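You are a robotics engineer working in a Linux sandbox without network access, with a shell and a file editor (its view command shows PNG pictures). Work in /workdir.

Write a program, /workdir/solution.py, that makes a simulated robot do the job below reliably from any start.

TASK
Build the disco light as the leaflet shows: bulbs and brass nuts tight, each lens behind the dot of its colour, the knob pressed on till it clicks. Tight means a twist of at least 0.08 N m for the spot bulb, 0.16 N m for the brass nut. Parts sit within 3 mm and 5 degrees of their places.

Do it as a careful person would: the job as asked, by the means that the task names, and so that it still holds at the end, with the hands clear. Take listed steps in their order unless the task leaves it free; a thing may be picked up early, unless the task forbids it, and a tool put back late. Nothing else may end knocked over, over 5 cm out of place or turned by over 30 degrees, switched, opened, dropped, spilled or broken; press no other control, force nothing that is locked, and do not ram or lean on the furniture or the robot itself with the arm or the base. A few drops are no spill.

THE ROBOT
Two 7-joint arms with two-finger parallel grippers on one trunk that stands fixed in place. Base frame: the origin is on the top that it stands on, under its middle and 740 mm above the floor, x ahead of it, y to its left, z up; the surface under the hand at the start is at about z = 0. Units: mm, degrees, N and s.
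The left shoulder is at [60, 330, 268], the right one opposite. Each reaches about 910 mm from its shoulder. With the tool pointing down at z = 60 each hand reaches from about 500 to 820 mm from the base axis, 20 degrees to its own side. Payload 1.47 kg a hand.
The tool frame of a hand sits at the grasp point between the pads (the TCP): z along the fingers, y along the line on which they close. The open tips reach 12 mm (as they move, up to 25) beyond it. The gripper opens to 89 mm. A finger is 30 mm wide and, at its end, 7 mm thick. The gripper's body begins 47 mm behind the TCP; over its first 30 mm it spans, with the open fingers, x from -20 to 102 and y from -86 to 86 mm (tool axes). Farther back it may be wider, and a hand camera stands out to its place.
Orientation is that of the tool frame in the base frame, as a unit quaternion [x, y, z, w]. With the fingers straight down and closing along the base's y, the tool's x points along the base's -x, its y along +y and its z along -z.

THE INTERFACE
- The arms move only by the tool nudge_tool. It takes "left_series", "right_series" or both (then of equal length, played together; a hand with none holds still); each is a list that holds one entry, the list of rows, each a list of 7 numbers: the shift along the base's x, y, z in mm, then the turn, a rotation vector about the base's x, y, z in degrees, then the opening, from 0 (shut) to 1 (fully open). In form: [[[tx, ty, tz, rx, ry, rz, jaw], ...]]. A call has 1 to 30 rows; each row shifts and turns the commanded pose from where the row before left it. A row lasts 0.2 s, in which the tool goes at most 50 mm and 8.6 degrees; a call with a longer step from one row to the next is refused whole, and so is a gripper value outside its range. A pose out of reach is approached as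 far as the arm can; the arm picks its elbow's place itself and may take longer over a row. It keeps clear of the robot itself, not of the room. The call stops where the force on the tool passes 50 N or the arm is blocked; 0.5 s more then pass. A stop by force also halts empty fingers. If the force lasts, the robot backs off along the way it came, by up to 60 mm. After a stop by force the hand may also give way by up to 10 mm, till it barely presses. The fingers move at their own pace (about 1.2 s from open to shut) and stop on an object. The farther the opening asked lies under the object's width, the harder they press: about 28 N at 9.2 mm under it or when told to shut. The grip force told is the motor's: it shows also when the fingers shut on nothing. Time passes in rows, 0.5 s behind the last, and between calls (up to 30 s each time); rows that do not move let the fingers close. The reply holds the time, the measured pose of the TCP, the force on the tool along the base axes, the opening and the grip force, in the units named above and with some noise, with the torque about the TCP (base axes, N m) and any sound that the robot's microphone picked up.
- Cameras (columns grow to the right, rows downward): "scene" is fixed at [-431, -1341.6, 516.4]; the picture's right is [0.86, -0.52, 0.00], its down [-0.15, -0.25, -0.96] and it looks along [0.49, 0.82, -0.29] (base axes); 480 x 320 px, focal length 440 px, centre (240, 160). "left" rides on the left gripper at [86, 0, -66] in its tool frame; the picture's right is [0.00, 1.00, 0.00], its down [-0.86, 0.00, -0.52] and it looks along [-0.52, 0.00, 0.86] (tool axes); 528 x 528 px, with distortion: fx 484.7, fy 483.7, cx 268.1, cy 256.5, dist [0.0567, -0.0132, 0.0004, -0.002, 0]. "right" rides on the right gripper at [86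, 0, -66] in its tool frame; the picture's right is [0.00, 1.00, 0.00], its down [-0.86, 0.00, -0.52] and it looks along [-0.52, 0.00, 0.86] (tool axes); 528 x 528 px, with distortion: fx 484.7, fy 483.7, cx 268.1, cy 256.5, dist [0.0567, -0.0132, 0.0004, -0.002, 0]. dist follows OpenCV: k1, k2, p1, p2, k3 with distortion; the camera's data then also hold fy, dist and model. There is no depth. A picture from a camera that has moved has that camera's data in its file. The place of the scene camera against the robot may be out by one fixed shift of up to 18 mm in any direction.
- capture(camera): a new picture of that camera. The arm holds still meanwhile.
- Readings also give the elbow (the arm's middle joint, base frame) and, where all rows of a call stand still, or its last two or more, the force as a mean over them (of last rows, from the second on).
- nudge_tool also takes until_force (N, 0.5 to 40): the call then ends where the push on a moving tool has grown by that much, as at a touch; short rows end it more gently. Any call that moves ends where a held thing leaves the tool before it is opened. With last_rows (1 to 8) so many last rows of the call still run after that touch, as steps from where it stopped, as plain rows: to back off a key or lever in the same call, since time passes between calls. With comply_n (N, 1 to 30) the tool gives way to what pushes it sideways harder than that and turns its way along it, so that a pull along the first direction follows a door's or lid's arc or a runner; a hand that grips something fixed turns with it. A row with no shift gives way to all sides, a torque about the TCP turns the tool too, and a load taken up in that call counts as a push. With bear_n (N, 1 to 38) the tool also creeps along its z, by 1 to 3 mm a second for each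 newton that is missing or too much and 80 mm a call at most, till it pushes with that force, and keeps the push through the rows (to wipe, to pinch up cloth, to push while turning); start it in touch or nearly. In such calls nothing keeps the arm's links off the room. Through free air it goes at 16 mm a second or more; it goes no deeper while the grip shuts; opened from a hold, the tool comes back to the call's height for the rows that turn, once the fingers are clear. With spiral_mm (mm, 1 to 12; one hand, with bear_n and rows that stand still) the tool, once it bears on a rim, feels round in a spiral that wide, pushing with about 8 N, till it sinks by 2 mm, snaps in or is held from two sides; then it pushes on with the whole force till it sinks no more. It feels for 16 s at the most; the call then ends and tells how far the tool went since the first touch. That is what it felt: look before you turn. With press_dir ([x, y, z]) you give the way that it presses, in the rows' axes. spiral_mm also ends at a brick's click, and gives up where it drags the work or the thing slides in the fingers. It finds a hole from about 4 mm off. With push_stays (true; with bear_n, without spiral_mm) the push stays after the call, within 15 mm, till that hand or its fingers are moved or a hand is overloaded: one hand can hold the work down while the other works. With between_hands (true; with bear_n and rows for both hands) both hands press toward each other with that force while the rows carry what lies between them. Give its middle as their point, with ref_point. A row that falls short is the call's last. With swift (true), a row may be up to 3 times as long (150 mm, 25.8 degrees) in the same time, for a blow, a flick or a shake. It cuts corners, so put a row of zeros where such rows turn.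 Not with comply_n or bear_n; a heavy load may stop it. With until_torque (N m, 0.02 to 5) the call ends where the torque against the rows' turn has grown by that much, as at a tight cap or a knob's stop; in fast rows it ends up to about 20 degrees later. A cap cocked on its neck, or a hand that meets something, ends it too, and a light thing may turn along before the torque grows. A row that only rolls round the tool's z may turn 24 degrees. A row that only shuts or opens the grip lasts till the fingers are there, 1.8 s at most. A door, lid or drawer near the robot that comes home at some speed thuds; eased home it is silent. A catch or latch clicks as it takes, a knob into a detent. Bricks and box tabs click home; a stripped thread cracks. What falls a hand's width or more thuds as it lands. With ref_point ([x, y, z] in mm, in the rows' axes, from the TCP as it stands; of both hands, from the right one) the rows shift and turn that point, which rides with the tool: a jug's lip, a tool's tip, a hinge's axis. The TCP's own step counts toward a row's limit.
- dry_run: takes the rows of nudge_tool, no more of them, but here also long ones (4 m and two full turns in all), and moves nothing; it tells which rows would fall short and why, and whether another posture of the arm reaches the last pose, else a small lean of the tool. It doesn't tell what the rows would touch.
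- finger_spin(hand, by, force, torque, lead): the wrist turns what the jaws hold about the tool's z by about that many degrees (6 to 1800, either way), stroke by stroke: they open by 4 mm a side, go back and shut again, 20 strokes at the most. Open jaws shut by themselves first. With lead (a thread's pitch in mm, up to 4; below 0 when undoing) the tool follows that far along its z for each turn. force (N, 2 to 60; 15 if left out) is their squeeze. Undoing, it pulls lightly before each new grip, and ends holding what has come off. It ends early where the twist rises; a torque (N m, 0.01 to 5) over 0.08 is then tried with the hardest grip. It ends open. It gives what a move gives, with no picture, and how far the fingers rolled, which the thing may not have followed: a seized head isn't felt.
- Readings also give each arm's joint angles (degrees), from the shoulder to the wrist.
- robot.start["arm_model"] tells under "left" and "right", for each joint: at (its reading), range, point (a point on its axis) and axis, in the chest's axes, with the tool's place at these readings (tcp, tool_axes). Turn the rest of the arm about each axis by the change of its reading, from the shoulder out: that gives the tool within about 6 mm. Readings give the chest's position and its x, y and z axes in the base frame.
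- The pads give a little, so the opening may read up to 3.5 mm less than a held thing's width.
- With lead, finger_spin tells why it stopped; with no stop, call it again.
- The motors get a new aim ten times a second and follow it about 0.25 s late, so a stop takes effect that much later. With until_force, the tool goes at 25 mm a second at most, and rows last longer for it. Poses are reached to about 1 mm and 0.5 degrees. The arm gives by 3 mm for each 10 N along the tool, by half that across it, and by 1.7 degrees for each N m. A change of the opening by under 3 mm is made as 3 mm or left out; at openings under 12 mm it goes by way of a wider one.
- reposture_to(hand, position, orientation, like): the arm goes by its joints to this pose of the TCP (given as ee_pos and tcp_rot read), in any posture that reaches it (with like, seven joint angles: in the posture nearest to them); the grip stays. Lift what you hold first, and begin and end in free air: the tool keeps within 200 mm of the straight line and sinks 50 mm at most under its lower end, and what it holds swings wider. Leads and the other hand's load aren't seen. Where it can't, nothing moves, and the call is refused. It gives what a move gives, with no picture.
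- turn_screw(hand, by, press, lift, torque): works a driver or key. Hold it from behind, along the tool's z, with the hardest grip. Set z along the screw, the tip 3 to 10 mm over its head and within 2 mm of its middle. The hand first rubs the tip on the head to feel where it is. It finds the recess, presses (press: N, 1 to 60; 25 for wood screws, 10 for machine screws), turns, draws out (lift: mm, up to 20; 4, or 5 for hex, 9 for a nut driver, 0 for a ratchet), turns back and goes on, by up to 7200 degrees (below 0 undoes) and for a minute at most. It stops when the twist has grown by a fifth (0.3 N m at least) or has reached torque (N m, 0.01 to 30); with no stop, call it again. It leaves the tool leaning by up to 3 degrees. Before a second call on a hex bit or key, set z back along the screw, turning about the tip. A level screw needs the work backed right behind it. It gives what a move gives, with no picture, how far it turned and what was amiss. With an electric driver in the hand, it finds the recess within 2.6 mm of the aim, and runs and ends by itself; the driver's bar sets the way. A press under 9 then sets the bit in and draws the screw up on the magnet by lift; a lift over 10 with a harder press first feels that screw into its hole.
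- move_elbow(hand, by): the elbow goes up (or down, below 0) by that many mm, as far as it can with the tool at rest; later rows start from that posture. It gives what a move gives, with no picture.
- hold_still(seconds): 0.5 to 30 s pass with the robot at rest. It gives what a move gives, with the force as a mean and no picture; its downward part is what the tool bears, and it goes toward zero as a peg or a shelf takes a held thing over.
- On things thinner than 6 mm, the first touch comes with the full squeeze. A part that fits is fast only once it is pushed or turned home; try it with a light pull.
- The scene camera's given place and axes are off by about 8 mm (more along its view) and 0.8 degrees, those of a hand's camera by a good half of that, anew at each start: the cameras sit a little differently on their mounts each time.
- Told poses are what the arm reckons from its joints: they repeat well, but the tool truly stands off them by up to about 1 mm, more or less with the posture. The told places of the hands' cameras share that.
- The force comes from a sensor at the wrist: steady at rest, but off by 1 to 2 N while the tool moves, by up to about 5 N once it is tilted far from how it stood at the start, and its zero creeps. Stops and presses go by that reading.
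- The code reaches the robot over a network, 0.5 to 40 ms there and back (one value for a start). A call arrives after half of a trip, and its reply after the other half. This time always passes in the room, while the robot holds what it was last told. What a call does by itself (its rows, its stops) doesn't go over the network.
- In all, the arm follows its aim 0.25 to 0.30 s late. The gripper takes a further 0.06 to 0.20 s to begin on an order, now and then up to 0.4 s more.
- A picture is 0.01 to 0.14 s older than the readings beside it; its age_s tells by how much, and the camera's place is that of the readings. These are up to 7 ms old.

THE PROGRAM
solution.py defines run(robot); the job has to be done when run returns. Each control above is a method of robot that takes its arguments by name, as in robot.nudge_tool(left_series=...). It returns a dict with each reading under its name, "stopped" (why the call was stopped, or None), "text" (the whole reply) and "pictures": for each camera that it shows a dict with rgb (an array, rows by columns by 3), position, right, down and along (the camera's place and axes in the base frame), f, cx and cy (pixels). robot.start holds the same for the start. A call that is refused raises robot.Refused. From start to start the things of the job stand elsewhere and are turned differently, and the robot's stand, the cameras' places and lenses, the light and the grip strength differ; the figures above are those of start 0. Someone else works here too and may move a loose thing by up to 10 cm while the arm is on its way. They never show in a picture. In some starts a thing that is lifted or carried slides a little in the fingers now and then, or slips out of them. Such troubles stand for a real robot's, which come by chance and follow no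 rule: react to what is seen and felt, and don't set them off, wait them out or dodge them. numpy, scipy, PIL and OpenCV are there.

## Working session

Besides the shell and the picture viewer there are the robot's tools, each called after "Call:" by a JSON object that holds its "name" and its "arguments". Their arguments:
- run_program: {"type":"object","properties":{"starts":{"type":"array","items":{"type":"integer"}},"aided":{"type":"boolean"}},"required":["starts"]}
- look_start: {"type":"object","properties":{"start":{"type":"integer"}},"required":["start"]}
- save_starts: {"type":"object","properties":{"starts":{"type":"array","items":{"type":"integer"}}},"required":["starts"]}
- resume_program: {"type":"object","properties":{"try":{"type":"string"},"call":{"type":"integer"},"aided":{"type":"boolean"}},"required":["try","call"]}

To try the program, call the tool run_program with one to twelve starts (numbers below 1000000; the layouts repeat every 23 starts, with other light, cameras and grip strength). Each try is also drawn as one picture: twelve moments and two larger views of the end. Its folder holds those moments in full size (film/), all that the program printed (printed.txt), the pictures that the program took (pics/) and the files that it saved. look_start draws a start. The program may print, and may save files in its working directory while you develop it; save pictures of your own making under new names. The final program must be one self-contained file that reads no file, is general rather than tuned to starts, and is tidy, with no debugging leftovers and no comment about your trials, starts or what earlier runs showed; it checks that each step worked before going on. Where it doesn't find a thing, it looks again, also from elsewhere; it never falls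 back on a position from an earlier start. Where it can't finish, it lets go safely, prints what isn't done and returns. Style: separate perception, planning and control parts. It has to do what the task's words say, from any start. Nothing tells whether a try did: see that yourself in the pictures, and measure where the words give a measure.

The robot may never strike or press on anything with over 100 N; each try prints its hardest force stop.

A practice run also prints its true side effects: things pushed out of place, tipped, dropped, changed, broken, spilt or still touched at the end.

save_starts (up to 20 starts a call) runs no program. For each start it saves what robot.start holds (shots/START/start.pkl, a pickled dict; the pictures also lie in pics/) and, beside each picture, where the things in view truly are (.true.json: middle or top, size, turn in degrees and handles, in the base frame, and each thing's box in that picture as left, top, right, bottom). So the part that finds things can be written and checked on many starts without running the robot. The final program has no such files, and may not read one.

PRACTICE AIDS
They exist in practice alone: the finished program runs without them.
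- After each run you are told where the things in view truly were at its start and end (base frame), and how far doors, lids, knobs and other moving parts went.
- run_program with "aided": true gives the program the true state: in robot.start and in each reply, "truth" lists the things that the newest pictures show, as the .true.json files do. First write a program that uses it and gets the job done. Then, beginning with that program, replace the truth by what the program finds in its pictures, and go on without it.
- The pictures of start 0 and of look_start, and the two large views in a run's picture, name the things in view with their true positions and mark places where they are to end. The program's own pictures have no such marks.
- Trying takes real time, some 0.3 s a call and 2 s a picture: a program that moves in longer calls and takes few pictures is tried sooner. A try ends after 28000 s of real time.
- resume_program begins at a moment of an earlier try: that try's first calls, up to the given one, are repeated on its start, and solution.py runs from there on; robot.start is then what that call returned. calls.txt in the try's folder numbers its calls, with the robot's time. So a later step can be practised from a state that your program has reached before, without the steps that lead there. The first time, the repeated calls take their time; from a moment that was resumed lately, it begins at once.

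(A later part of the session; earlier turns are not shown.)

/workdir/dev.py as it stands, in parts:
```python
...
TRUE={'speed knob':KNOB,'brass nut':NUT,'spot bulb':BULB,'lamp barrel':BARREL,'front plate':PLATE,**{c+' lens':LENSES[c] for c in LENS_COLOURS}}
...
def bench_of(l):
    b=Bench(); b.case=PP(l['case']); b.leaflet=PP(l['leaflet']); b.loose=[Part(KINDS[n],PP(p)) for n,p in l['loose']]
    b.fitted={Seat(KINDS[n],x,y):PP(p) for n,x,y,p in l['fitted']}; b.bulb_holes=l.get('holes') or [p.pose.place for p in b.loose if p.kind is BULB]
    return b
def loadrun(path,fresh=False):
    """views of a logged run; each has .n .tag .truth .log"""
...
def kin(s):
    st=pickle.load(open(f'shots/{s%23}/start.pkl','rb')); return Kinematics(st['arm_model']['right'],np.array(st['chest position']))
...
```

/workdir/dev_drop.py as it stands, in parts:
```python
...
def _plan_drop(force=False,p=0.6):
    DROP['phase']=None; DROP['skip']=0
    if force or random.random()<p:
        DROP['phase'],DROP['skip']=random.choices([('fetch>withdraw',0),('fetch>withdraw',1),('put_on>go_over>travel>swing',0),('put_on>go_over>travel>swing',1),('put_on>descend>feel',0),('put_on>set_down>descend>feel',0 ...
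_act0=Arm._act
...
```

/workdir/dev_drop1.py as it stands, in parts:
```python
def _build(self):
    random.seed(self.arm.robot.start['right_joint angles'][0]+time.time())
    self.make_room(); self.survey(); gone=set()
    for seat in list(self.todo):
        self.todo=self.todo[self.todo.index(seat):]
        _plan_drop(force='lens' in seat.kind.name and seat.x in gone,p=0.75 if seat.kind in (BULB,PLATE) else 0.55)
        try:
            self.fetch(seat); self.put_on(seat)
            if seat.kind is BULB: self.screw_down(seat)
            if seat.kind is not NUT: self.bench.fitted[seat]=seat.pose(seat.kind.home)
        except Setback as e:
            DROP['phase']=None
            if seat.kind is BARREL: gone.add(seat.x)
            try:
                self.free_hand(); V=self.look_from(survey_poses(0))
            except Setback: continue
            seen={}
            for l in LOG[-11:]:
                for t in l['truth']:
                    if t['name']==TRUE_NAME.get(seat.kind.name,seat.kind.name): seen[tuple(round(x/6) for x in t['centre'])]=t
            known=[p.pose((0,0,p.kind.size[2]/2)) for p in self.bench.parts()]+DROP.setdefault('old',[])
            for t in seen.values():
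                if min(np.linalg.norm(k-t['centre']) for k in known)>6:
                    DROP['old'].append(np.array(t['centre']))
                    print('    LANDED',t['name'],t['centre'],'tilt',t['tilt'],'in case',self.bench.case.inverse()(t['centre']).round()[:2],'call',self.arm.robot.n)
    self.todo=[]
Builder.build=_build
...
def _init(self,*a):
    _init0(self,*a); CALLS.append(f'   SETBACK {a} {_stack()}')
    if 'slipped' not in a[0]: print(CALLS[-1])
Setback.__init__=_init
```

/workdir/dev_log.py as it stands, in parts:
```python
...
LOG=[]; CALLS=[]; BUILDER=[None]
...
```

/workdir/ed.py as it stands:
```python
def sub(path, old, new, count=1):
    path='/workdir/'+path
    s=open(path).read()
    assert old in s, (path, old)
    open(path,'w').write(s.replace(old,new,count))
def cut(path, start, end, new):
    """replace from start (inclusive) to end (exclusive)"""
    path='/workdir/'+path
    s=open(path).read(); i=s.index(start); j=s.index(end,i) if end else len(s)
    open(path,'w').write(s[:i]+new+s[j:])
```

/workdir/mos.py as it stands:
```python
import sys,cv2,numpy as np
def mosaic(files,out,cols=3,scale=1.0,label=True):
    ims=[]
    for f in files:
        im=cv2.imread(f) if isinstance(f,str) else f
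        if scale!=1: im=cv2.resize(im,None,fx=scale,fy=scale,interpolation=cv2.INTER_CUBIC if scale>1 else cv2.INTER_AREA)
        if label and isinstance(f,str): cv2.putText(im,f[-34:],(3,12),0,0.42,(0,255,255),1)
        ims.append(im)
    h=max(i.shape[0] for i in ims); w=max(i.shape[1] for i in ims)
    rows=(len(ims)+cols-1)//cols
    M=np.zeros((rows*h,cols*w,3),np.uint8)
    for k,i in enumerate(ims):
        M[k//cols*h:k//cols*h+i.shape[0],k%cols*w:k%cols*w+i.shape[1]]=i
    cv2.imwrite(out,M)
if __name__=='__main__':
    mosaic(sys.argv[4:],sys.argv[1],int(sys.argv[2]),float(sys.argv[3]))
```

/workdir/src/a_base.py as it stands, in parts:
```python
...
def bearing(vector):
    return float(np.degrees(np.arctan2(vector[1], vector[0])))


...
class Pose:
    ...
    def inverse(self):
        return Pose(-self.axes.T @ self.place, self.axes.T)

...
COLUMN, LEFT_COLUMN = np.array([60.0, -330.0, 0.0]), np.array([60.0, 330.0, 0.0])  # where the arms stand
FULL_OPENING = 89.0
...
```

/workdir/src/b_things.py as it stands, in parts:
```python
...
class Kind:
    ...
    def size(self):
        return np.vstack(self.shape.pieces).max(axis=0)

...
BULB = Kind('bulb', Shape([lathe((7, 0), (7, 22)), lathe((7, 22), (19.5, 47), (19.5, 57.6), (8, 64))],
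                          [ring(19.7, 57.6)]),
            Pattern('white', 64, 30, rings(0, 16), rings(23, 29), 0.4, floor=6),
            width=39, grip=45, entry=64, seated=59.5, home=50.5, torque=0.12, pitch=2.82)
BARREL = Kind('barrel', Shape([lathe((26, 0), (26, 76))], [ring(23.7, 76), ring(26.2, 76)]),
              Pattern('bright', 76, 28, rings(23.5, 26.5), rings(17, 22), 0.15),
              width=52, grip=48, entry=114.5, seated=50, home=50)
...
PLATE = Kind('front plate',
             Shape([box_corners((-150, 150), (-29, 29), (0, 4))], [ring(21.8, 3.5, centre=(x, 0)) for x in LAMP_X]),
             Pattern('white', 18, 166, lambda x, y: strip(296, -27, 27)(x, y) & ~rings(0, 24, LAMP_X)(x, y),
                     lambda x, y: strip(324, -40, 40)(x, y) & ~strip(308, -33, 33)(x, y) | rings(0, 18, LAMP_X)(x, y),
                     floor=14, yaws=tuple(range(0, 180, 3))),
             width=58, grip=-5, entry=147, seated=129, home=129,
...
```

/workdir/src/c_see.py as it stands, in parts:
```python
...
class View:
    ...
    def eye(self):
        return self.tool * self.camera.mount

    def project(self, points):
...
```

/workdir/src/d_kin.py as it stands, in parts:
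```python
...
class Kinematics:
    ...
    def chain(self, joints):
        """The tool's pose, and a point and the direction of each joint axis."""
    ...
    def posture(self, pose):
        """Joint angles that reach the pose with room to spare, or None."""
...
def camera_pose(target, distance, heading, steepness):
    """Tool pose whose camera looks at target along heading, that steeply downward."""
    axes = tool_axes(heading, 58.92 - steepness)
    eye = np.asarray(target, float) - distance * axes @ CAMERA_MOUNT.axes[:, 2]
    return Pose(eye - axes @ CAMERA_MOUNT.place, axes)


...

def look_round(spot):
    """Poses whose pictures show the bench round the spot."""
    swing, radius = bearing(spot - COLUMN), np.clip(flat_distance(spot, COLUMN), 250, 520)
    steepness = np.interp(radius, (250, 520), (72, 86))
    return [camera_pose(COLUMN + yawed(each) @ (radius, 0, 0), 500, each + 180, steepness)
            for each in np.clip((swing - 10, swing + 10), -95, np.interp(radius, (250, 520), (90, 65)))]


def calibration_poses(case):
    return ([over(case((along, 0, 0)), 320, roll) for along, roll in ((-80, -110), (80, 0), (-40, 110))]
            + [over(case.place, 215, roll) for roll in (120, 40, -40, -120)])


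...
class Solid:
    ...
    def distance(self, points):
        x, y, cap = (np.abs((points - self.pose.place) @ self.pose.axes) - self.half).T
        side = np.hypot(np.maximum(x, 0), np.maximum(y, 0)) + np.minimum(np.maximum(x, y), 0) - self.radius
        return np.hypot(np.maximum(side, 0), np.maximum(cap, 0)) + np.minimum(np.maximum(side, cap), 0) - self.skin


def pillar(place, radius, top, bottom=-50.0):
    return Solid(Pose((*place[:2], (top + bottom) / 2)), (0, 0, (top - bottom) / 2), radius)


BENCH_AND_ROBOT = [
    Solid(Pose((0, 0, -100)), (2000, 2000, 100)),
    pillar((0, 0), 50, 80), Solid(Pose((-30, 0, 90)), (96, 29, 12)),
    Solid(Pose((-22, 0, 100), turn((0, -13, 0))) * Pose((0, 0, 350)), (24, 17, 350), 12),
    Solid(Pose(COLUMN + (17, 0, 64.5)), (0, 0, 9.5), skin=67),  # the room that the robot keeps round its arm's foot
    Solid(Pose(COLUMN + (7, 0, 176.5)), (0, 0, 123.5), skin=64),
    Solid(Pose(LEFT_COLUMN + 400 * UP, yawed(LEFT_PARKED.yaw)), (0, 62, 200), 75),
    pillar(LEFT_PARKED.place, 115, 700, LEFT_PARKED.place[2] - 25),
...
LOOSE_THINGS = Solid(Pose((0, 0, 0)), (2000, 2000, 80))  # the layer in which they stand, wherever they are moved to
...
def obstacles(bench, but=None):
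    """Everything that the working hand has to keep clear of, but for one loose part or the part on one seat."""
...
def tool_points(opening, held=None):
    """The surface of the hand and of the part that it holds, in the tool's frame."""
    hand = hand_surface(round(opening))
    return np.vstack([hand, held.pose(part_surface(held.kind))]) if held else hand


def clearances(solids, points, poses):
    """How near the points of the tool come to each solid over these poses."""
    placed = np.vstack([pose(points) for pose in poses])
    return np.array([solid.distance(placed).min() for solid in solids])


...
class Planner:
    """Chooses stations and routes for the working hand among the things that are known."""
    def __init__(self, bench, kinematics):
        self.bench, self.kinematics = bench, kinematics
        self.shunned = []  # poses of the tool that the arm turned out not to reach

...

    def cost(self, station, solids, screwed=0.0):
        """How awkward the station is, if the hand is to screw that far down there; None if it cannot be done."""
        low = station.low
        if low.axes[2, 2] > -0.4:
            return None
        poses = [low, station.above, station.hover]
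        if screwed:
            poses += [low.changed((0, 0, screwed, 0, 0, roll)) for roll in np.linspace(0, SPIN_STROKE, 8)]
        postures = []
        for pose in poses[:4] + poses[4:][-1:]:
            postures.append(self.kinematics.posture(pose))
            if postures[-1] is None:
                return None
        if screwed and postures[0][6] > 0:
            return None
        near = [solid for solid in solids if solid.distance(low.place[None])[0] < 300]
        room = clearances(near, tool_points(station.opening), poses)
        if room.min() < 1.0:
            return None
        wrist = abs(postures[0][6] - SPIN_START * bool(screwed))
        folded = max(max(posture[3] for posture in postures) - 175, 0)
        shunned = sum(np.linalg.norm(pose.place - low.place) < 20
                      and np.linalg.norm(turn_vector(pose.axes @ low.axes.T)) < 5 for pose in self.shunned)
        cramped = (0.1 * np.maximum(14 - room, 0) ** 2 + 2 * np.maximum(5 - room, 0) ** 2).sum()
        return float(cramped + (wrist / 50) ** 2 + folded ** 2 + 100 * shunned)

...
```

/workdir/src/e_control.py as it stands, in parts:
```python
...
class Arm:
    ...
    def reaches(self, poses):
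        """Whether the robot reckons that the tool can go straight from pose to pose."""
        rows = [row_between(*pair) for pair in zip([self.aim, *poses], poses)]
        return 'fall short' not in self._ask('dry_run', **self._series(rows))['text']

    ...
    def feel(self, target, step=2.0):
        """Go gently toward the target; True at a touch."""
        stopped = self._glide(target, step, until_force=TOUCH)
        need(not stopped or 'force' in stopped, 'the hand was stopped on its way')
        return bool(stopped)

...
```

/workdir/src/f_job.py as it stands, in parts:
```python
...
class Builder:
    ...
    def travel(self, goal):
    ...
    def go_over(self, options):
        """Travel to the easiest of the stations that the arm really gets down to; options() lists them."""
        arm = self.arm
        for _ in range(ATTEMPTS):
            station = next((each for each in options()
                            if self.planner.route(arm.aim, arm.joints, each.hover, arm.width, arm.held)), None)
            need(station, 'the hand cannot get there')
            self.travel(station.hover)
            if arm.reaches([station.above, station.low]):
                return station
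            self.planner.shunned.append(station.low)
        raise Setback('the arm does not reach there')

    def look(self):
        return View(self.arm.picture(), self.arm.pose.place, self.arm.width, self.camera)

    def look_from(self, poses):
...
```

View /workdir/v/a.png

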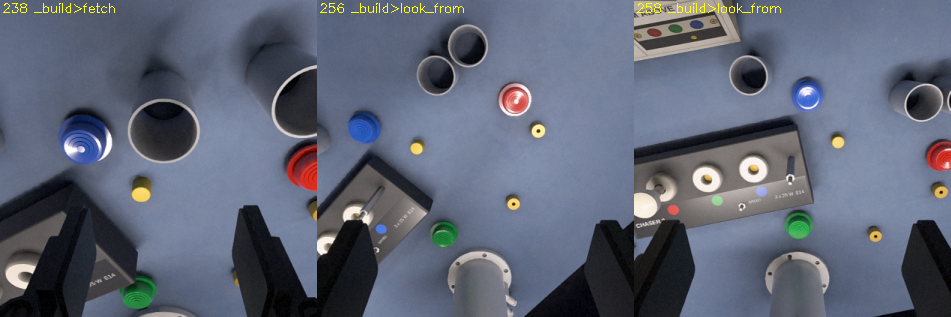

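```bash
cd /workdir; grep -A9 "REFUSED" runs/030_start30/spy.txt | cut -c1-250 | tail -5; grep -A12 "^-- front\|station \[ 6[0-9]\." runs/029_start30/spy.txt | grep -B1 -A3 station | head -6| cut -c1-200;  grep -B6 "station \[ *6[0-9]\." runs/029_start30/spy.txt | cut -c1-200; cat > t10.py <<'E'
exec(open('dev.py').read())
K=kin(30)
q0=np.array([56, -29, 1, 135, 0, 74, -59.]); q1=np.array([94.465,-2.26,0,120.03,0,62.23,-38.1])
pts=tool_points(68)
for s in np.linspace(0,1,7):
    q=q0+s*(q1-q0); p,P,A=K.chain(q); arm=np.vstack([np.linspace(P[3],P[5],12),np.linspace(P[5],p((0,0,-280)),4)])
    print(q.round(),p.place.round(),clearances(BENCH_AND_ROBOT,pts,[p]).round()[[1,2,3,6,7]],'arm',np.array([s.distance(arm).min() for s in BENCH_AND_ROBOT]).round()[[3,6,7]],P[3].round(),P[5].round())
E
python3 t10.py
```

```text
493 t=736.3 nudge _build>fetch>go_over>travel>swing>move p=[117.5, 81.1, 252.0] F=[-0.3, 0.8, -0.6] w=67.5 g=0.1 q=[65, -12, 16, 125, 3, 66, -48]  
494 t=737.3 nudge _build>fetch>go_over>travel>swing>move p=[86.0, 97.9, 242.0] F=[-0.7, 0.2, -0.5] w=67.5 g=0.0 q=[67, -9, 19, 124, 3, 65, -45]  
   SETBACK ('the hand was stopped on its way',) _build>fetch>go_over>travel>swing>move
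495 t=743.4 repos _build>look_from>travel>swing p=[291.1, -113.6, 283.7] F=[-0.3, 0.2, -0.4] w=67.5 g=0.1 q=[34, -32, 10, 137, 2, 75, -44]  
496 t=744.8 repos _build>look_from>travel>swing p=[269.0, -326.8, 280.3] F=[-0.1, 0.3, -0.1] w=67.5 g=0.0 q=[2, -56, 0, 150, 0, 86, -42]  
357 t=762.8 nudge _build>put_on>withdraw>move p=[275.6, -113.5, 254.4] F=[-0.8, 0.1, -0.3] w=52.5 g=0.0 q=[42, -34, 2, 143, 1, 71, 9]  
358 t=763.9 nudge _build>fetch>open_to p=[275.7, -113.4, 254.6] F=[-0.2, 0.3, -0.1] w=68.2 g=0.0 q=[42, -34, 2, 143, 1, 71, 9]  
359 t=791.0 repos _build>fetch>go_over>travel>swing p=[132.2, -133.1, 280.0] F=[-0.1, 0.0, -0.3] w=68.2 g=0.0 q=[68, -56, 2, 150, 1, 86, 9]  
360 t=792.9 repos _build>fetch>go_over>travel>swing p=[24.8, 124.8, 184.7] F=[-0.2, 0.3, -0.6] w=68.2 g=0.0 q=[91, 0, 4, 124, 0, 56, -38]  
361 t=793.8 nudge _build>fetch>go_over>travel>move p=[24.5, 124.9, 145.9] F=[-0.2, 0.1, 0.2] w=68.2 g=0.0 q=[90, 4, 4, 127, 0, 49, -38]  
362 dry _build>fetch>go_over>reaches every row is in reach
     station [61.77 84.43 14.  ] lean 0 spin 180 cost 21
[ 56. -29.   1. 135.   0.  74. -59.] [240. -53. 283.] [240. 210. 207. 180. 198.] arm [283. 287. 298.] [   5. -409.  550.] [ 197. -116.  530.]
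[ 62. -25.   1. 133.   0.  72. -56.] [219. -16. 278.] [219. 191. 179. 138. 169.] arm [262. 245. 262.] [  25. -395.  556.] [183. -83. 524.]
[ 69. -20.   1. 130.   0.  70. -52.] [191.  19. 271.] [198. 170. 150.  93. 148.] arm [237. 201. 230.] [  41. -378.  561.] [163. -52. 517.]
[ 75. -16.   0. 128.   0.  68. -49.] [157.  52. 262.] [178. 149. 117.  48. 141.] arm [208. 158. 204.] [  52. -357.  564.] [138. -22. 509.]
[ 82. -11.   0. 125.   0.  66. -45.] [118.  81. 251.] [161. 134.  83.  14. 129.] arm [177. 118. 189.] [  59. -335.  566.] [107.   6. 498.]
[ 88.  -7.   0. 123.   0.  64. -42.] [ 73. 106. 239.] [144. 124.  55.   9. 133.] arm [142.  88. 189.] [  60. -312.  565.] [ 71.  30. 486.]
[ 94.  -2.   0. 120.   0.  62. -38.] [ 24. 125. 225.] [131. 118.  37.   8. 156.] arm [103.  77. 203.] [  57. -289.  563.] [ 30.  49. 472.]
```

```bash
cd /workdir; python3 - <<'E'
from ed import *
sub('src/d_kin.py',"(0, 62, 200), 75),","(0, 62, 200), 87),")
sub('src/f_job.py','''            self.travel(station.hover)
            if arm.reaches([station.above, station.low]):
                return station
            self.planner.shunned.append(station.low)
''','''            self.planner.shunned.append(station.low)
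            self.travel(station.hover)
            if arm.reaches([station.above, station.low]):
                self.planner.shunned.pop()
                return station
''')
sub('src/d_kin.py',"# poses of the tool that the arm turned out not to reach","# poses of the tool that the arm has set out for in vain")
cut('src/d_kin.py',"def look_round(spot):","def calibration_poses","")
sub('src/d_kin.py','''    def cost(self, station, solids''','''    def poses_round(self, spot):
        """Poses from which the camera sees the spot closely, from as many sides as the arm manages."""
        solids, points = obstacles(self.bench) + [LOOSE_THINGS, pillar(spot, 60, spot[2] + 40)], tool_points(FULL_OPENING)
        sides = [(camera_pose(spot, distance, bearing(COLUMN - spot) + side, steepness)
                  for distance in (250, 310, 380) for steepness in (52, 64, 78, 90))
                 for side in (-150, -90, -30, 30, 90, 150)]
        poses = [next((pose for pose in side if clearances(solids, points, [pose]).min() > 20
                       and self.kinematics.posture(pose) is not None), None) for side in sides]
        return [pose for pose in poses if pose]

    def cost(self, station, solids''')
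s=open('dev_drop1.py').read()
s=s.replace("""                    print('    LANDED',t['name'],t['centre'],'tilt',t['tilt'],'in case',self.bench.case.inverse()(t['centre']).round()[:2],'call',self.arm.robot.n)
""","""                    if t['centre'][2]<0 or (t['tilt']<5 and (t['centre'][2]>60 or random.random()<0.6)): continue
                    n0=len(LOG)
                    for p in self.planner.poses_round(np.array(t['centre'],float)):
                        try: self.look_from([p]); LOG[-1]['stray']=t
                        except Setback: pass
                    print(t['name'],t['centre'][2],t['tilt'],len(LOG)-n0,end='; ')
""").replace("if 'slipped' not in a[0]: print(CALLS[-1])","").replace("p=0.75 if seat.kind in (BULB,PLATE) else 0.55","p=0.6 if seat.kind is BARREL else 0.85")
s+='''
_print=print
def print(*a,**k):
    if k or a[0]=='end cpu': _print(*a,**k)
'''
open('dev_drop1.py','w').write(s)
E
sed -i "s/\[8,38,34,10,7,3\]/[0,25,55,15,5,0]/" dev_drop.py; python3 build.py dev_log.py dev_drop.py dev_drop1.py; python3 -c "import solution"; export OMP_NUM_THREADS=1; (timeout 500 python3 t6.py 7 11 | tail -4 | cut -c1-250) & timeout 500 python3 t6.py 12 13 | tail -4 | cut -c1-250; wait
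```

```text
12 kno:6+2(p0/0) bul:6+0/10,60,2 bul:8+0/20,60,2 bul:17+0/20,315,2 bar:0+1 bar:0+1 bar:0+1 blu:0+7 gre:0+7 red:0+7 fro:7+10@0 nut:9+1 nut:9+1 30s
13 kno:14+2/20,0,2(p0/0) bul:8+0/20,45,2 bul:11+0/27,60,-1 bul:8+0/20,0,2 bar:0+1 bar:0+1 bar:0+1 blu:0+7 gre:0+7 red:0+7 fro:7+9@0 nut:9+1 nut:9+1 26s
7 kno:6+2(p0/0) bul:4+0/10,45,2 bul:8+0/20,45,2 bul:8+0/20,0,2 bar:0+1 bar:0+1 bar:0+1 blu:0+7 gre:0+7 red:0+7 fro:29+8/-15,0,-58@-58 nut:9+1 nut:9+1 37s
11 kno:6+2(p0/0) bul:5+0/10,45,2 bul:9+0/20,30,2 bul:11+0/27,0,-1 bar:0+1 bar:0+1 bar:0+1 blu:0+7 gre:0+7 red:0+7 fro:9+9@0 nut:9+1 nut:9+1 25s
```

Call:
{"name": "run_program", "arguments": {"starts": [46,48,50,52,55,58,61,64], "aided": true}}

```text
start 46: the program ran to its end; ended at 777 s after 693 calls; force stops 0; side effects: none; picture: runs/031_start46/film.png
truly, at the start (base frame, mm): disco light case middle [256.0, -249.0, 73.0], turned -87.0 degrees; lamp barrel middle [375.0, -472.0, 38.0], turned -12.0 degrees; red lens middle [169.0, -585.0, 14.0], turned -22.0 degrees; lamp barrel middle [471.0, -552.0, 38.0], turned 29.0 degrees; green lens middle [275.0, -475.0, 14.0], turned 1.0 degrees; lamp barrel middle [371.0, -630.0, 38.0], turned 21.0 degrees; blue lens middle [283.0, -555.0, 14.0], turned -1.0 degrees; front plate middle [234.0, 118.0, 16.0], turned -78.0 degrees; spot bulb middle [112.0, 4.0, 38.0], turned 5.0 degrees; brass nut middle [168.0, -454.0, 8.0], turned -29.0 degrees; brass nut middle [159.0, -513.0, 8.0], turned -34.0 degrees; speed knob middle [139.0, -398.0, 10.0], turned 12.0 degrees; leaflet middle [527.0, -147.0, 133.0], turned -85.0 degrees; bulb block middle [118.0, -56.0, 13.0], turned -85.0 degrees
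truly, at the end (base frame, mm): disco light case middle [256.0, -249.0, 73.0], turned -87.0 degrees; lamp barrel middle [276.0, -248.0, 88.0], turned 27.0 degrees; red lens middle [164.0, -586.0, 14.0], turned -17.0 degrees; lamp barrel middle [337.0, -596.0, 26.0], turned -87.0 degrees; green lens middle [312.0, -461.0, 14.0], turned -73.0 degrees; lamp barrel middle [335.0, -669.0, 26.0], turned -44.0 degrees; blue lens middle [262.0, -541.0, 14.0], turned -13.0 degrees; front plate middle [331.0, 9.0, 9.0], turned -65.0 degrees; spot bulb middle [113.0, 3.0, 38.0], turned 10.0 degrees; spot bulb middle [236.0, -132.0, 65.0], turned -68.0 degrees; brass nut middle [243.0, -473.0, 12.0], turned -140.0 degrees; brass nut middle [221.0, -508.0, 8.0], turned -28.0 degrees; speed knob middle [226.0, -385.0, 60.0], turned 35.0 degrees; leaflet middle [528.0, -147.0, 133.0], turned -85.0 degrees; bulb block middle [118.0, -56.0, 13.0], turned -85.0 degrees
spot bulb 15.0 74 6; spot bulb 65.0 74 6; lamp barrel 26.0 90 6; lamp barrel 26.0 90 6; front plate 9.0 15 6; brass nut 12.0 90 6; end cpu 70 pictures 235

start 48: the program ran to its end; ended at 807 s after 622 calls; force stops 0; side effects: none; picture: runs/031_start48/film.png
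truly, at the start (base frame, mm): disco light case middle [324.0, -247.0, 73.0], turned -88.0 degrees; lamp barrel middle [454.0, -453.0, 38.0], turned -20.0 degrees; red lens middle [272.0, -653.0, 14.0], turned 20.0 degrees; lamp barrel middle [462.0, -558.0, 38.0], turned 15.0 degrees; green lens middle [309.0, -449.0, 14.0], turned 7.0 degrees; lamp barrel middle [387.0, -640.0, 38.0], turned 7.0 degrees; blue lens middle [336.0, -530.0, 14.0], turned 14.0 degrees; front plate middle [286.0, 125.0, 16.0], turned -82.0 degrees; brass nut middle [126.0, -412.0, 8.0], turned 7.0 degrees; brass nut middle [177.0, -615.0, 8.0], turned -30.0 degrees; speed knob middle [244.0, -457.0, 10.0], turned 11.0 degrees; leaflet middle [581.0, -133.0, 133.0], turned -80.0 degrees; plate rest middle [286.0, 125.0, 7.0], turned -82.0 degrees
truly, at the end (base frame, mm): disco light case middle [324.0, -247.0, 73.0], turned -88.0 degrees; lamp barrel middle [447.0, -242.0, 26.0], turned 55.0 degrees; red lens middle [298.0, -654.0, 14.0], turned 24.0 degrees; lamp barrel middle [345.0, -246.0, 88.0], turned 92.0 degrees; green lens middle [345.0, -246.0, 132.0], turned 81.0 degrees; lamp barrel middle [347.0, -321.0, 88.0], turned 23.0 degrees; blue lens middle [391.0, -447.0, 14.0], turned -64.0 degrees; front plate middle [331.0, 94.0, 10.0], turned -92.0 degrees; spot bulb middle [234.0, -7.0, 15.0], turned -104.0 degrees; brass nut middle [126.0, -412.0, 8.0], turned 7.0 degrees; brass nut middle [256.0, -612.0, 8.0], turned -26.0 degrees; speed knob middle [283.0, -286.0, 63.0], turned 60.0 degrees
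spot bulb 38.0 7 6; spot bulb 15.0 74 6; lamp barrel 26.0 90 6; blue lens 14.0 180 6; front plate 10.0 16 6; brass nut 8.0 0 6; end cpu 68 pictures 188

start 50: the program ran to its end; ended at 813 s after 646 calls; force stops 0; side effects: chaser green on the floor; picture: runs/031_start50/film.png
truly, at the start (base frame, mm): disco light case middle [256.0, -251.0, 73.0], turned -80.0 degrees; lamp barrel middle [359.0, -476.0, 38.0], turned 5.0 degrees; red lens middle [149.0, -600.0, 14.0], turned 8.0 degrees; lamp barrel middle [361.0, -552.0, 38.0], turned 8.0 degrees; green lens middle [274.0, -465.0, 14.0], turned 2.0 degrees; lamp barrel middle [403.0, -635.0, 38.0], turned 3.0 degrees; blue lens middle [278.0, -597.0, 14.0], turned 17.0 degrees; front plate middle [448.0, 100.0, 16.0], turned -112.0 degrees; spot bulb middle [186.0, 119.0, 38.0], turned -4.0 degrees; spot bulb middle [182.0, 59.0, 38.0], turned -4.0 degrees; spot bulb middle [178.0, -1.0, 38.0], turned -4.0 degrees; brass nut middle [155.0, -514.0, 8.0], turned -29.0 degrees; brass nut middle [79.0, -538.0, 8.0], turned 18.0 degrees; speed knob middle [214.0, -465.0, 10.0], turned 15.0 degrees; plate rest middle [448.0, 100.0, 7.0], turned -112.0 degrees; leaflet middle [567.0, -344.0, 133.0], turned -91.0 degrees
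truly, at the end (base frame, mm): disco light case middle [256.0, -251.0, 73.0], turned -80.0 degrees; lamp barrel middle [345.0, -464.0, 38.0], turned -4.0 degrees; red lens middle [151.0, -599.0, 14.0], turned 5.0 degrees; lamp barrel middle [276.0, -248.0, 88.0], turned 84.0 degrees; lamp barrel middle [404.0, -523.0, 26.0], turned 40.0 degrees; blue lens middle [310.0, -421.0, 22.0], turned 141.0 degrees; front plate middle [276.0, -248.0, 131.0], turned -80.0 degrees; brass nut middle [355.0, -355.0, 12.0], turned 170.0 degrees; speed knob middle [210.0, -436.0, 10.0], turned 24.0 degrees; leaflet middle [567.0, -344.0, 133.0], turned -91.0 degrees
speed knob 10.0 180 6; spot bulb 15.0 74 6; lamp barrel 26.0 90 6; blue lens 21.0 141 6; brass nut 8.0 180 6; brass nut 12.0 90 6; end cpu 71 pictures 208

start 52: the program ran to its end; ended at 823 s after 654 calls; force stops 0; side effects: none; picture: runs/031_start52/film.png
truly, at the start (base frame, mm): disco light case middle [291.0, -254.0, 73.0], turned -83.0 degrees; lamp barrel middle [427.0, -450.0, 38.0], turned 11.0 degrees; red lens middle [250.0, -650.0, 14.0], turned 2.0 degrees; lamp barrel middle [391.0, -542.0, 38.0], turned -24.0 degrees; green lens middle [275.0, -472.0, 14.0], turned -4.0 degrees; lamp barrel middle [421.0, -627.0, 38.0], turned -16.0 degrees; blue lens middle [249.0, -572.0, 14.0], turned -1.0 degrees; front plate middle [397.0, 90.0, 16.0], turned -111.0 degrees; spot bulb middle [220.0, 92.0, 38.0], turned -20.0 degrees; spot bulb middle [199.0, 36.0, 38.0], turned -20.0 degrees; spot bulb middle [178.0, -20.0, 38.0], turned -20.0 degrees; brass nut middle [130.0, -435.0, 8.0], turned 15.0 degrees; brass nut middle [138.0, -530.0, 8.0], turned -18.0 degrees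; speed knob middle [174.0, -364.0, 10.0], turned -19.0 degrees; plate rest middle [397.0, 90.0, 7.0], turned -111.0 degrees; bulb block middle [199.0, 36.0, 13.0], turned -110.0 degrees
truly, at the end (base frame, mm): disco light case middle [291.0, -254.0, 73.0], turned -84.0 degrees; lamp barrel middle [457.0, -324.0, 26.0], turned -173.0 degrees; red lens middle [370.0, -460.0, 14.0], turned 20.0 degrees; lamp barrel middle [311.0, -251.0, 88.0], turned 45.0 degrees; green lens middle [310.0, -251.0, 137.0], turned 90.0 degrees; lamp barrel middle [302.0, -176.0, 88.0], turned 75.0 degrees; blue lens middle [301.0, -518.0, 14.0], turned -57.0 degrees; front plate middle [311.0, -252.0, 136.0], turned -84.0 degrees; spot bulb middle [319.0, -326.0, 82.0], turned -105.0 degrees; spot bulb middle [199.0, 34.0, 38.0], turned -11.0 degrees; brass nut middle [246.0, -447.0, 8.0], turned 43.0 degrees; brass nut middle [140.0, -509.0, 8.0], turned -159.0 degrees; speed knob middle [161.0, -338.0, 11.0], turned 1.0 degrees
speed knob 11.0 90 0; spot bulb 38.0 0 6; lamp barrel 26.0 90 6; blue lens 14.0 180 6; brass nut 8.0 180 6; end cpu 69 pictures 200

start 55: the program ran to its end; ended at 903 s after 679 calls; force stops 0; side effects: none; picture: runs/031_start55/film.png
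truly, at the start (base frame, mm): disco light case middle [297.0, -248.0, 73.0], turned -87.0 degrees; lamp barrel middle [365.0, -475.0, 38.0], turned -2.0 degrees; red lens middle [199.0, -659.0, 14.0], turned 14.0 degrees; lamp barrel middle [445.0, -555.0, 38.0], turned -23.0 degrees; green lens middle [281.0, -476.0, 14.0], turned -4.0 degrees; lamp barrel middle [362.0, -653.0, 38.0], turned 30.0 degrees; blue lens middle [221.0, -566.0, 14.0], turned -15.0 degrees; front plate middle [365.0, 97.0, 16.0], turned -108.0 degrees; spot bulb middle [156.0, 73.0, 38.0], turned -15.0 degrees; spot bulb middle [140.0, 15.0, 38.0], turned -15.0 degrees; spot bulb middle [124.0, -43.0, 38.0], turned -15.0 degrees; brass nut middle [135.0, -444.0, 8.0], turned -35.0 degrees; brass nut middle [343.0, -584.0, 8.0], turned -7.0 degrees; speed knob middle [212.0, -456.0, 10.0], turned 37.0 degrees; plate rest middle [365.0, 97.0, 7.0], turned -108.0 degrees; leaflet middle [612.0, -318.0, 133.0], turned -95.0 degrees
truly, at the end (base frame, mm): disco light case middle [297.0, -247.0, 73.0], turned -87.0 degrees; lamp barrel middle [365.0, -475.0, 38.0], turned -2.0 degrees; red lens middle [170.0, -632.0, 14.0], turned 156.0 degrees; lamp barrel middle [445.0, -555.0, 38.0], turned -23.0 degrees; green lens middle [384.0, -622.0, 14.0], turned 100.0 degrees; lamp barrel middle [366.0, -730.0, 38.0], turned 31.0 degrees; blue lens middle [266.0, -649.0, 14.0], turned 8.0 degrees; front plate middle [317.0, -247.0, 131.0], turned -87.0 degrees; spot bulb middle [197.0, 50.0, 27.0], turned -130.0 degrees; spot bulb middle [321.0, -321.0, 83.0], turned -111.0 degrees; spot bulb middle [313.0, -171.0, 83.0], turned -82.0 degrees; brass nut middle [385.0, -396.0, 8.0], turned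 128.0 degrees; brass nut middle [392.0, -223.0, 8.0], turned 51.0 degrees; speed knob middle [188.0, -502.0, 11.0], turned -58.0 degrees; leaflet middle [612.0, -318.0, 133.0], turned -95.0 degrees
speed knob 11.0 92 6; spot bulb 27.0 109 6; lamp barrel 38.0 0 6; green lens 14.0 180 6; red lens 14.0 180 6; brass nut 8.0 180 6; end cpu 70 pictures 215

start 58: the program ran to its end; ended at 912 s after 728 calls; force stops 0; side effects: chaser plate was dropped, not set down; chaser barrel0 was dropped, not set down; chaser barrel1 was dropped, not set down; picture: runs/031_start58/film.png
truly, at the start (base frame, mm): disco light case middle [330.0, -146.0, 73.0], turned -45.0 degrees; lamp barrel middle [544.0, -201.0, 38.0], turned 46.0 degrees; red lens middle [573.0, -516.0, 14.0], turned 18.0 degrees; lamp barrel middle [610.0, -303.0, 38.0], turned 62.0 degrees; green lens middle [302.0, -346.0, 14.0], turned 44.0 degrees; lamp barrel middle [632.0, -422.0, 38.0], turned 36.0 degrees; blue lens middle [348.0, -405.0, 14.0], turned 52.0 degrees; front plate middle [132.0, 121.0, 16.0], turned -40.0 degrees; spot bulb middle [41.0, -131.0, 38.0], turned 60.0 degrees; spot bulb middle [93.0, -161.0, 38.0], turned 60.0 degrees; spot bulb middle [145.0, -191.0, 38.0], turned 60.0 degrees; brass nut middle [372.0, -465.0, 8.0], turned 59.0 degrees; brass nut middle [415.0, -490.0, 8.0], turned 37.0 degrees; speed knob middle [438.0, -375.0, 10.0], turned 78.0 degrees; leaflet middle [653.0, -35.0, 133.0], turned -44.0 degrees
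truly, at the end (base frame, mm): disco light case middle [330.0, -146.0, 73.0], turned -45.0 degrees; lamp barrel middle [510.0, -75.0, 26.0], turned -155.0 degrees; red lens middle [426.0, 1.0, 14.0], turned 43.0 degrees; lamp barrel middle [291.0, -79.0, 88.0], turned 131.0 degrees; green lens middle [298.0, -342.0, 14.0], turned -30.0 degrees; lamp barrel middle [398.0, -185.0, 88.0], turned 60.0 degrees; blue lens middle [397.0, -185.0, 132.0], turned 97.0 degrees; front plate middle [303.0, 17.0, 10.0], turned -45.0 degrees; spot bulb middle [342.0, 224.0, 32.0], turned -58.0 degrees; spot bulb middle [345.0, -132.0, 82.0], turned 3.0 degrees; brass nut middle [404.0, -413.0, 8.0], turned 53.0 degrees; brass nut middle [445.0, -346.0, 12.0], turned -7.0 degrees; speed knob middle [273.0, -285.0, 10.0], turned -35.0 degrees; filter packet middle [205.0, 460.0, 15.0], turned -40.0 degrees
speed knob 10.0 0 6; spot bulb 15.0 74 6; spot bulb 32.0 152 6; lamp barrel 26.0 90 6; green lens 14.0 0 6; red lens 14.0 180 6; front plate 10.0 16 6; brass nut 12.0 90 6; end cpu 79 pictures 233

start 61: the program ran to its end; ended at 802 s after 657 calls; force stops 0; side effects: none; picture: runs/031_start61/film.png
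truly, at the start (base frame, mm): disco light case middle [273.0, -246.0, 73.0], turned -81.0 degrees; lamp barrel middle [407.0, -473.0, 38.0], turned 9.0 degrees; red lens middle [163.0, -574.0, 14.0], turned 36.0 degrees; lamp barrel middle [354.0, -560.0, 38.0], turned 0.0 degrees; green lens middle [287.0, -469.0, 14.0], turned -16.0 degrees; lamp barrel middle [358.0, -672.0, 38.0], turned -21.0 degrees; blue lens middle [281.0, -544.0, 14.0], turned 0.0 degrees; front plate middle [368.0, 126.0, 16.0], turned -94.0 degrees; spot bulb middle [188.0, 54.0, 38.0], turned 32.0 degrees; spot bulb middle [220.0, 4.0, 38.0], turned 32.0 degrees; brass nut middle [191.0, -507.0, 8.0], turned -7.0 degrees; brass nut middle [90.0, -531.0, 8.0], turned -35.0 degrees; speed knob middle [122.0, -401.0, 10.0], turned -36.0 degrees; bulb block middle [188.0, 54.0, 13.0], turned -58.0 degrees; plate rest middle [368.0, 126.0, 7.0], turned -94.0 degrees; leaflet middle [587.0, -221.0, 133.0], turned -79.0 degrees
truly, at the end (base frame, mm): disco light case middle [273.0, -246.0, 73.0], turned -81.0 degrees; lamp barrel middle [304.0, -316.0, 88.0], turned 71.0 degrees; red lens middle [180.0, -615.0, 14.0], turned 0.0 degrees; lamp barrel middle [281.0, -168.0, 88.0], turned 61.0 degrees; green lens middle [308.0, -449.0, 14.0], turned -20.0 degrees; lamp barrel middle [358.0, -672.0, 38.0], turned -17.0 degrees; blue lens middle [305.0, -316.0, 132.0], turned 45.0 degrees; front plate middle [411.0, -187.0, 2.0], turned -96.0 degrees; brass nut middle [200.0, -520.0, 8.0], turned -18.0 degrees; brass nut middle [179.0, -572.0, 8.0], turned -89.0 degrees; speed knob middle [229.0, -551.0, 11.0], turned 35.0 degrees
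speed knob 11.0 92 6; spot bulb 15.0 74 0; front plate 2.0 180 6; brass nut 8.0 0 6; end cpu 71 pictures 196

start 64: the program ran to its end; ended at 721 s after 612 calls; force stops 0; side effects: none; picture: runs/031_start64/film.png
truly, at the start (base frame, mm): disco light case middle [299.0, -255.0, 73.0], turned -87.0 degrees; lamp barrel middle [368.0, -474.0, 38.0], turned 16.0 degrees; red lens middle [334.0, -656.0, 14.0], turned 6.0 degrees; lamp barrel middle [394.0, -554.0, 38.0], turned -7.0 degrees; green lens middle [289.0, -462.0, 14.0], turned 7.0 degrees; lamp barrel middle [487.0, -525.0, 38.0], turned -37.0 degrees; blue lens middle [282.0, -584.0, 14.0], turned -2.0 degrees; front plate middle [304.0, 74.0, 16.0], turned -84.0 degrees; spot bulb middle [141.0, 11.0, 38.0], turned -10.0 degrees; brass nut middle [190.0, -497.0, 8.0], turned -2.0 degrees; brass nut middle [193.0, -581.0, 8.0], turned -27.0 degrees; speed knob middle [194.0, -347.0, 10.0], turned 17.0 degrees; leaflet middle [610.0, -120.0, 133.0], turned -90.0 degrees; plate rest middle [304.0, 74.0, 7.0], turned -84.0 degrees; bulb block middle [131.0, -48.0, 13.0], turned -100.0 degrees
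truly, at the end (base frame, mm): disco light case middle [299.0, -255.0, 73.0], turned -87.0 degrees; lamp barrel middle [324.0, -328.0, 88.0], turned 74.0 degrees; red lens middle [370.0, -587.0, 14.0], turned -78.0 degrees; lamp barrel middle [315.0, -179.0, 88.0], turned 76.0 degrees; green lens middle [264.0, -448.0, 14.0], turned 8.0 degrees; lamp barrel middle [319.0, -254.0, 88.0], turned 36.0 degrees; blue lens middle [325.0, -328.0, 132.0], turned 49.0 degrees; front plate middle [294.0, 75.0, 16.0], turned -83.0 degrees; spot bulb middle [292.0, 0.0, 34.0], turned 57.0 degrees; spot bulb middle [203.0, -134.0, 32.0], turned -20.0 degrees; brass nut middle [188.0, -544.0, 8.0], turned -3.0 degrees; brass nut middle [269.0, -599.0, 8.0], turned -42.0 degrees; speed knob middle [219.0, -395.0, 10.0], turned -169.0 degrees
spot bulb 32.0 0 6; spot bulb 37.0 160 6; spot bulb 15.0 73 6; red lens 14.0 180 6; brass nut 8.0 180 6; end cpu 68 pictures 194
```

```bash
cd /workdir
cat >> dev.py <<'E'
def strays(runs):
    """(run, kind, truth, close views, survey views, bench)"""
    import itertools as it
    for r in runs:
        V,cam=loadrun(r); cam.is_calibrated=True
        for key,g in it.groupby(enumerate(V),key=lambda iv:str(iv[1].log.get('stray'))):
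            g=list(g)
            if key!='None':
                i=g[0][0]
                while V[i-1].log.get('stray'): i-=1
                t=g[0][1].log['stray']; yield r,TRUE[t['name']],t,[v for _,v in g],V[i-11:i],bench_of(g[0][1].log)
def crop(v,c,half,size=170):
    p=v.project(np.array(c,float)); h=half*v.focal[0]/np.linalg.norm(v.eye.place-c)
    M=np.array([[size/2/h,0,size/2-p[0]*size/2/h],[0,size/2/h,size/2-p[1]*size/2/h]])
    return cv2.warpAffine((255*(v.rgb[...,::-1]/255)**0.8).astype('u1'),M,(size,size),flags=cv2.INTER_CUBIC)
R31=sorted(os.path.basename(r) for r in glob.glob('/workdir/runs/031_*'))
E
cat > t13.py <<'E'
exec(open('dev.py').read())
IM=[];seen=set()
for r,k,t,C,S,b in strays(R31):
    key=(k.name[-4:],round(t['tilt']/60))
    if key in seen or k is PLATE: continue
    seen.add(key); print(r,t)if len(seen)<2 else 0
    for v in (C[1],C[4]):
        im=crop(v,t['centre'],max(k.size)*(0.75 if k.size[2]>50 else 1.35 if k.size[2]>20 else 1.2)); cv2.putText(im,f"{k.name} {t['tilt']}",(2,12),0,0.42,(0,255,255),1); IM.append(im)
mosaic(IM,'v/a.png',8,1)
E
python3 t13.py
```

```text
031_start46 {'name': 'spot bulb', 'centre': [186.0, 16.0, 15.0], 'size': [39.0, 39.0, 64.0], 'yaw': -105.0, 'tilt': 74, 'foot_top_z': [-16.0, 45.0]}
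```

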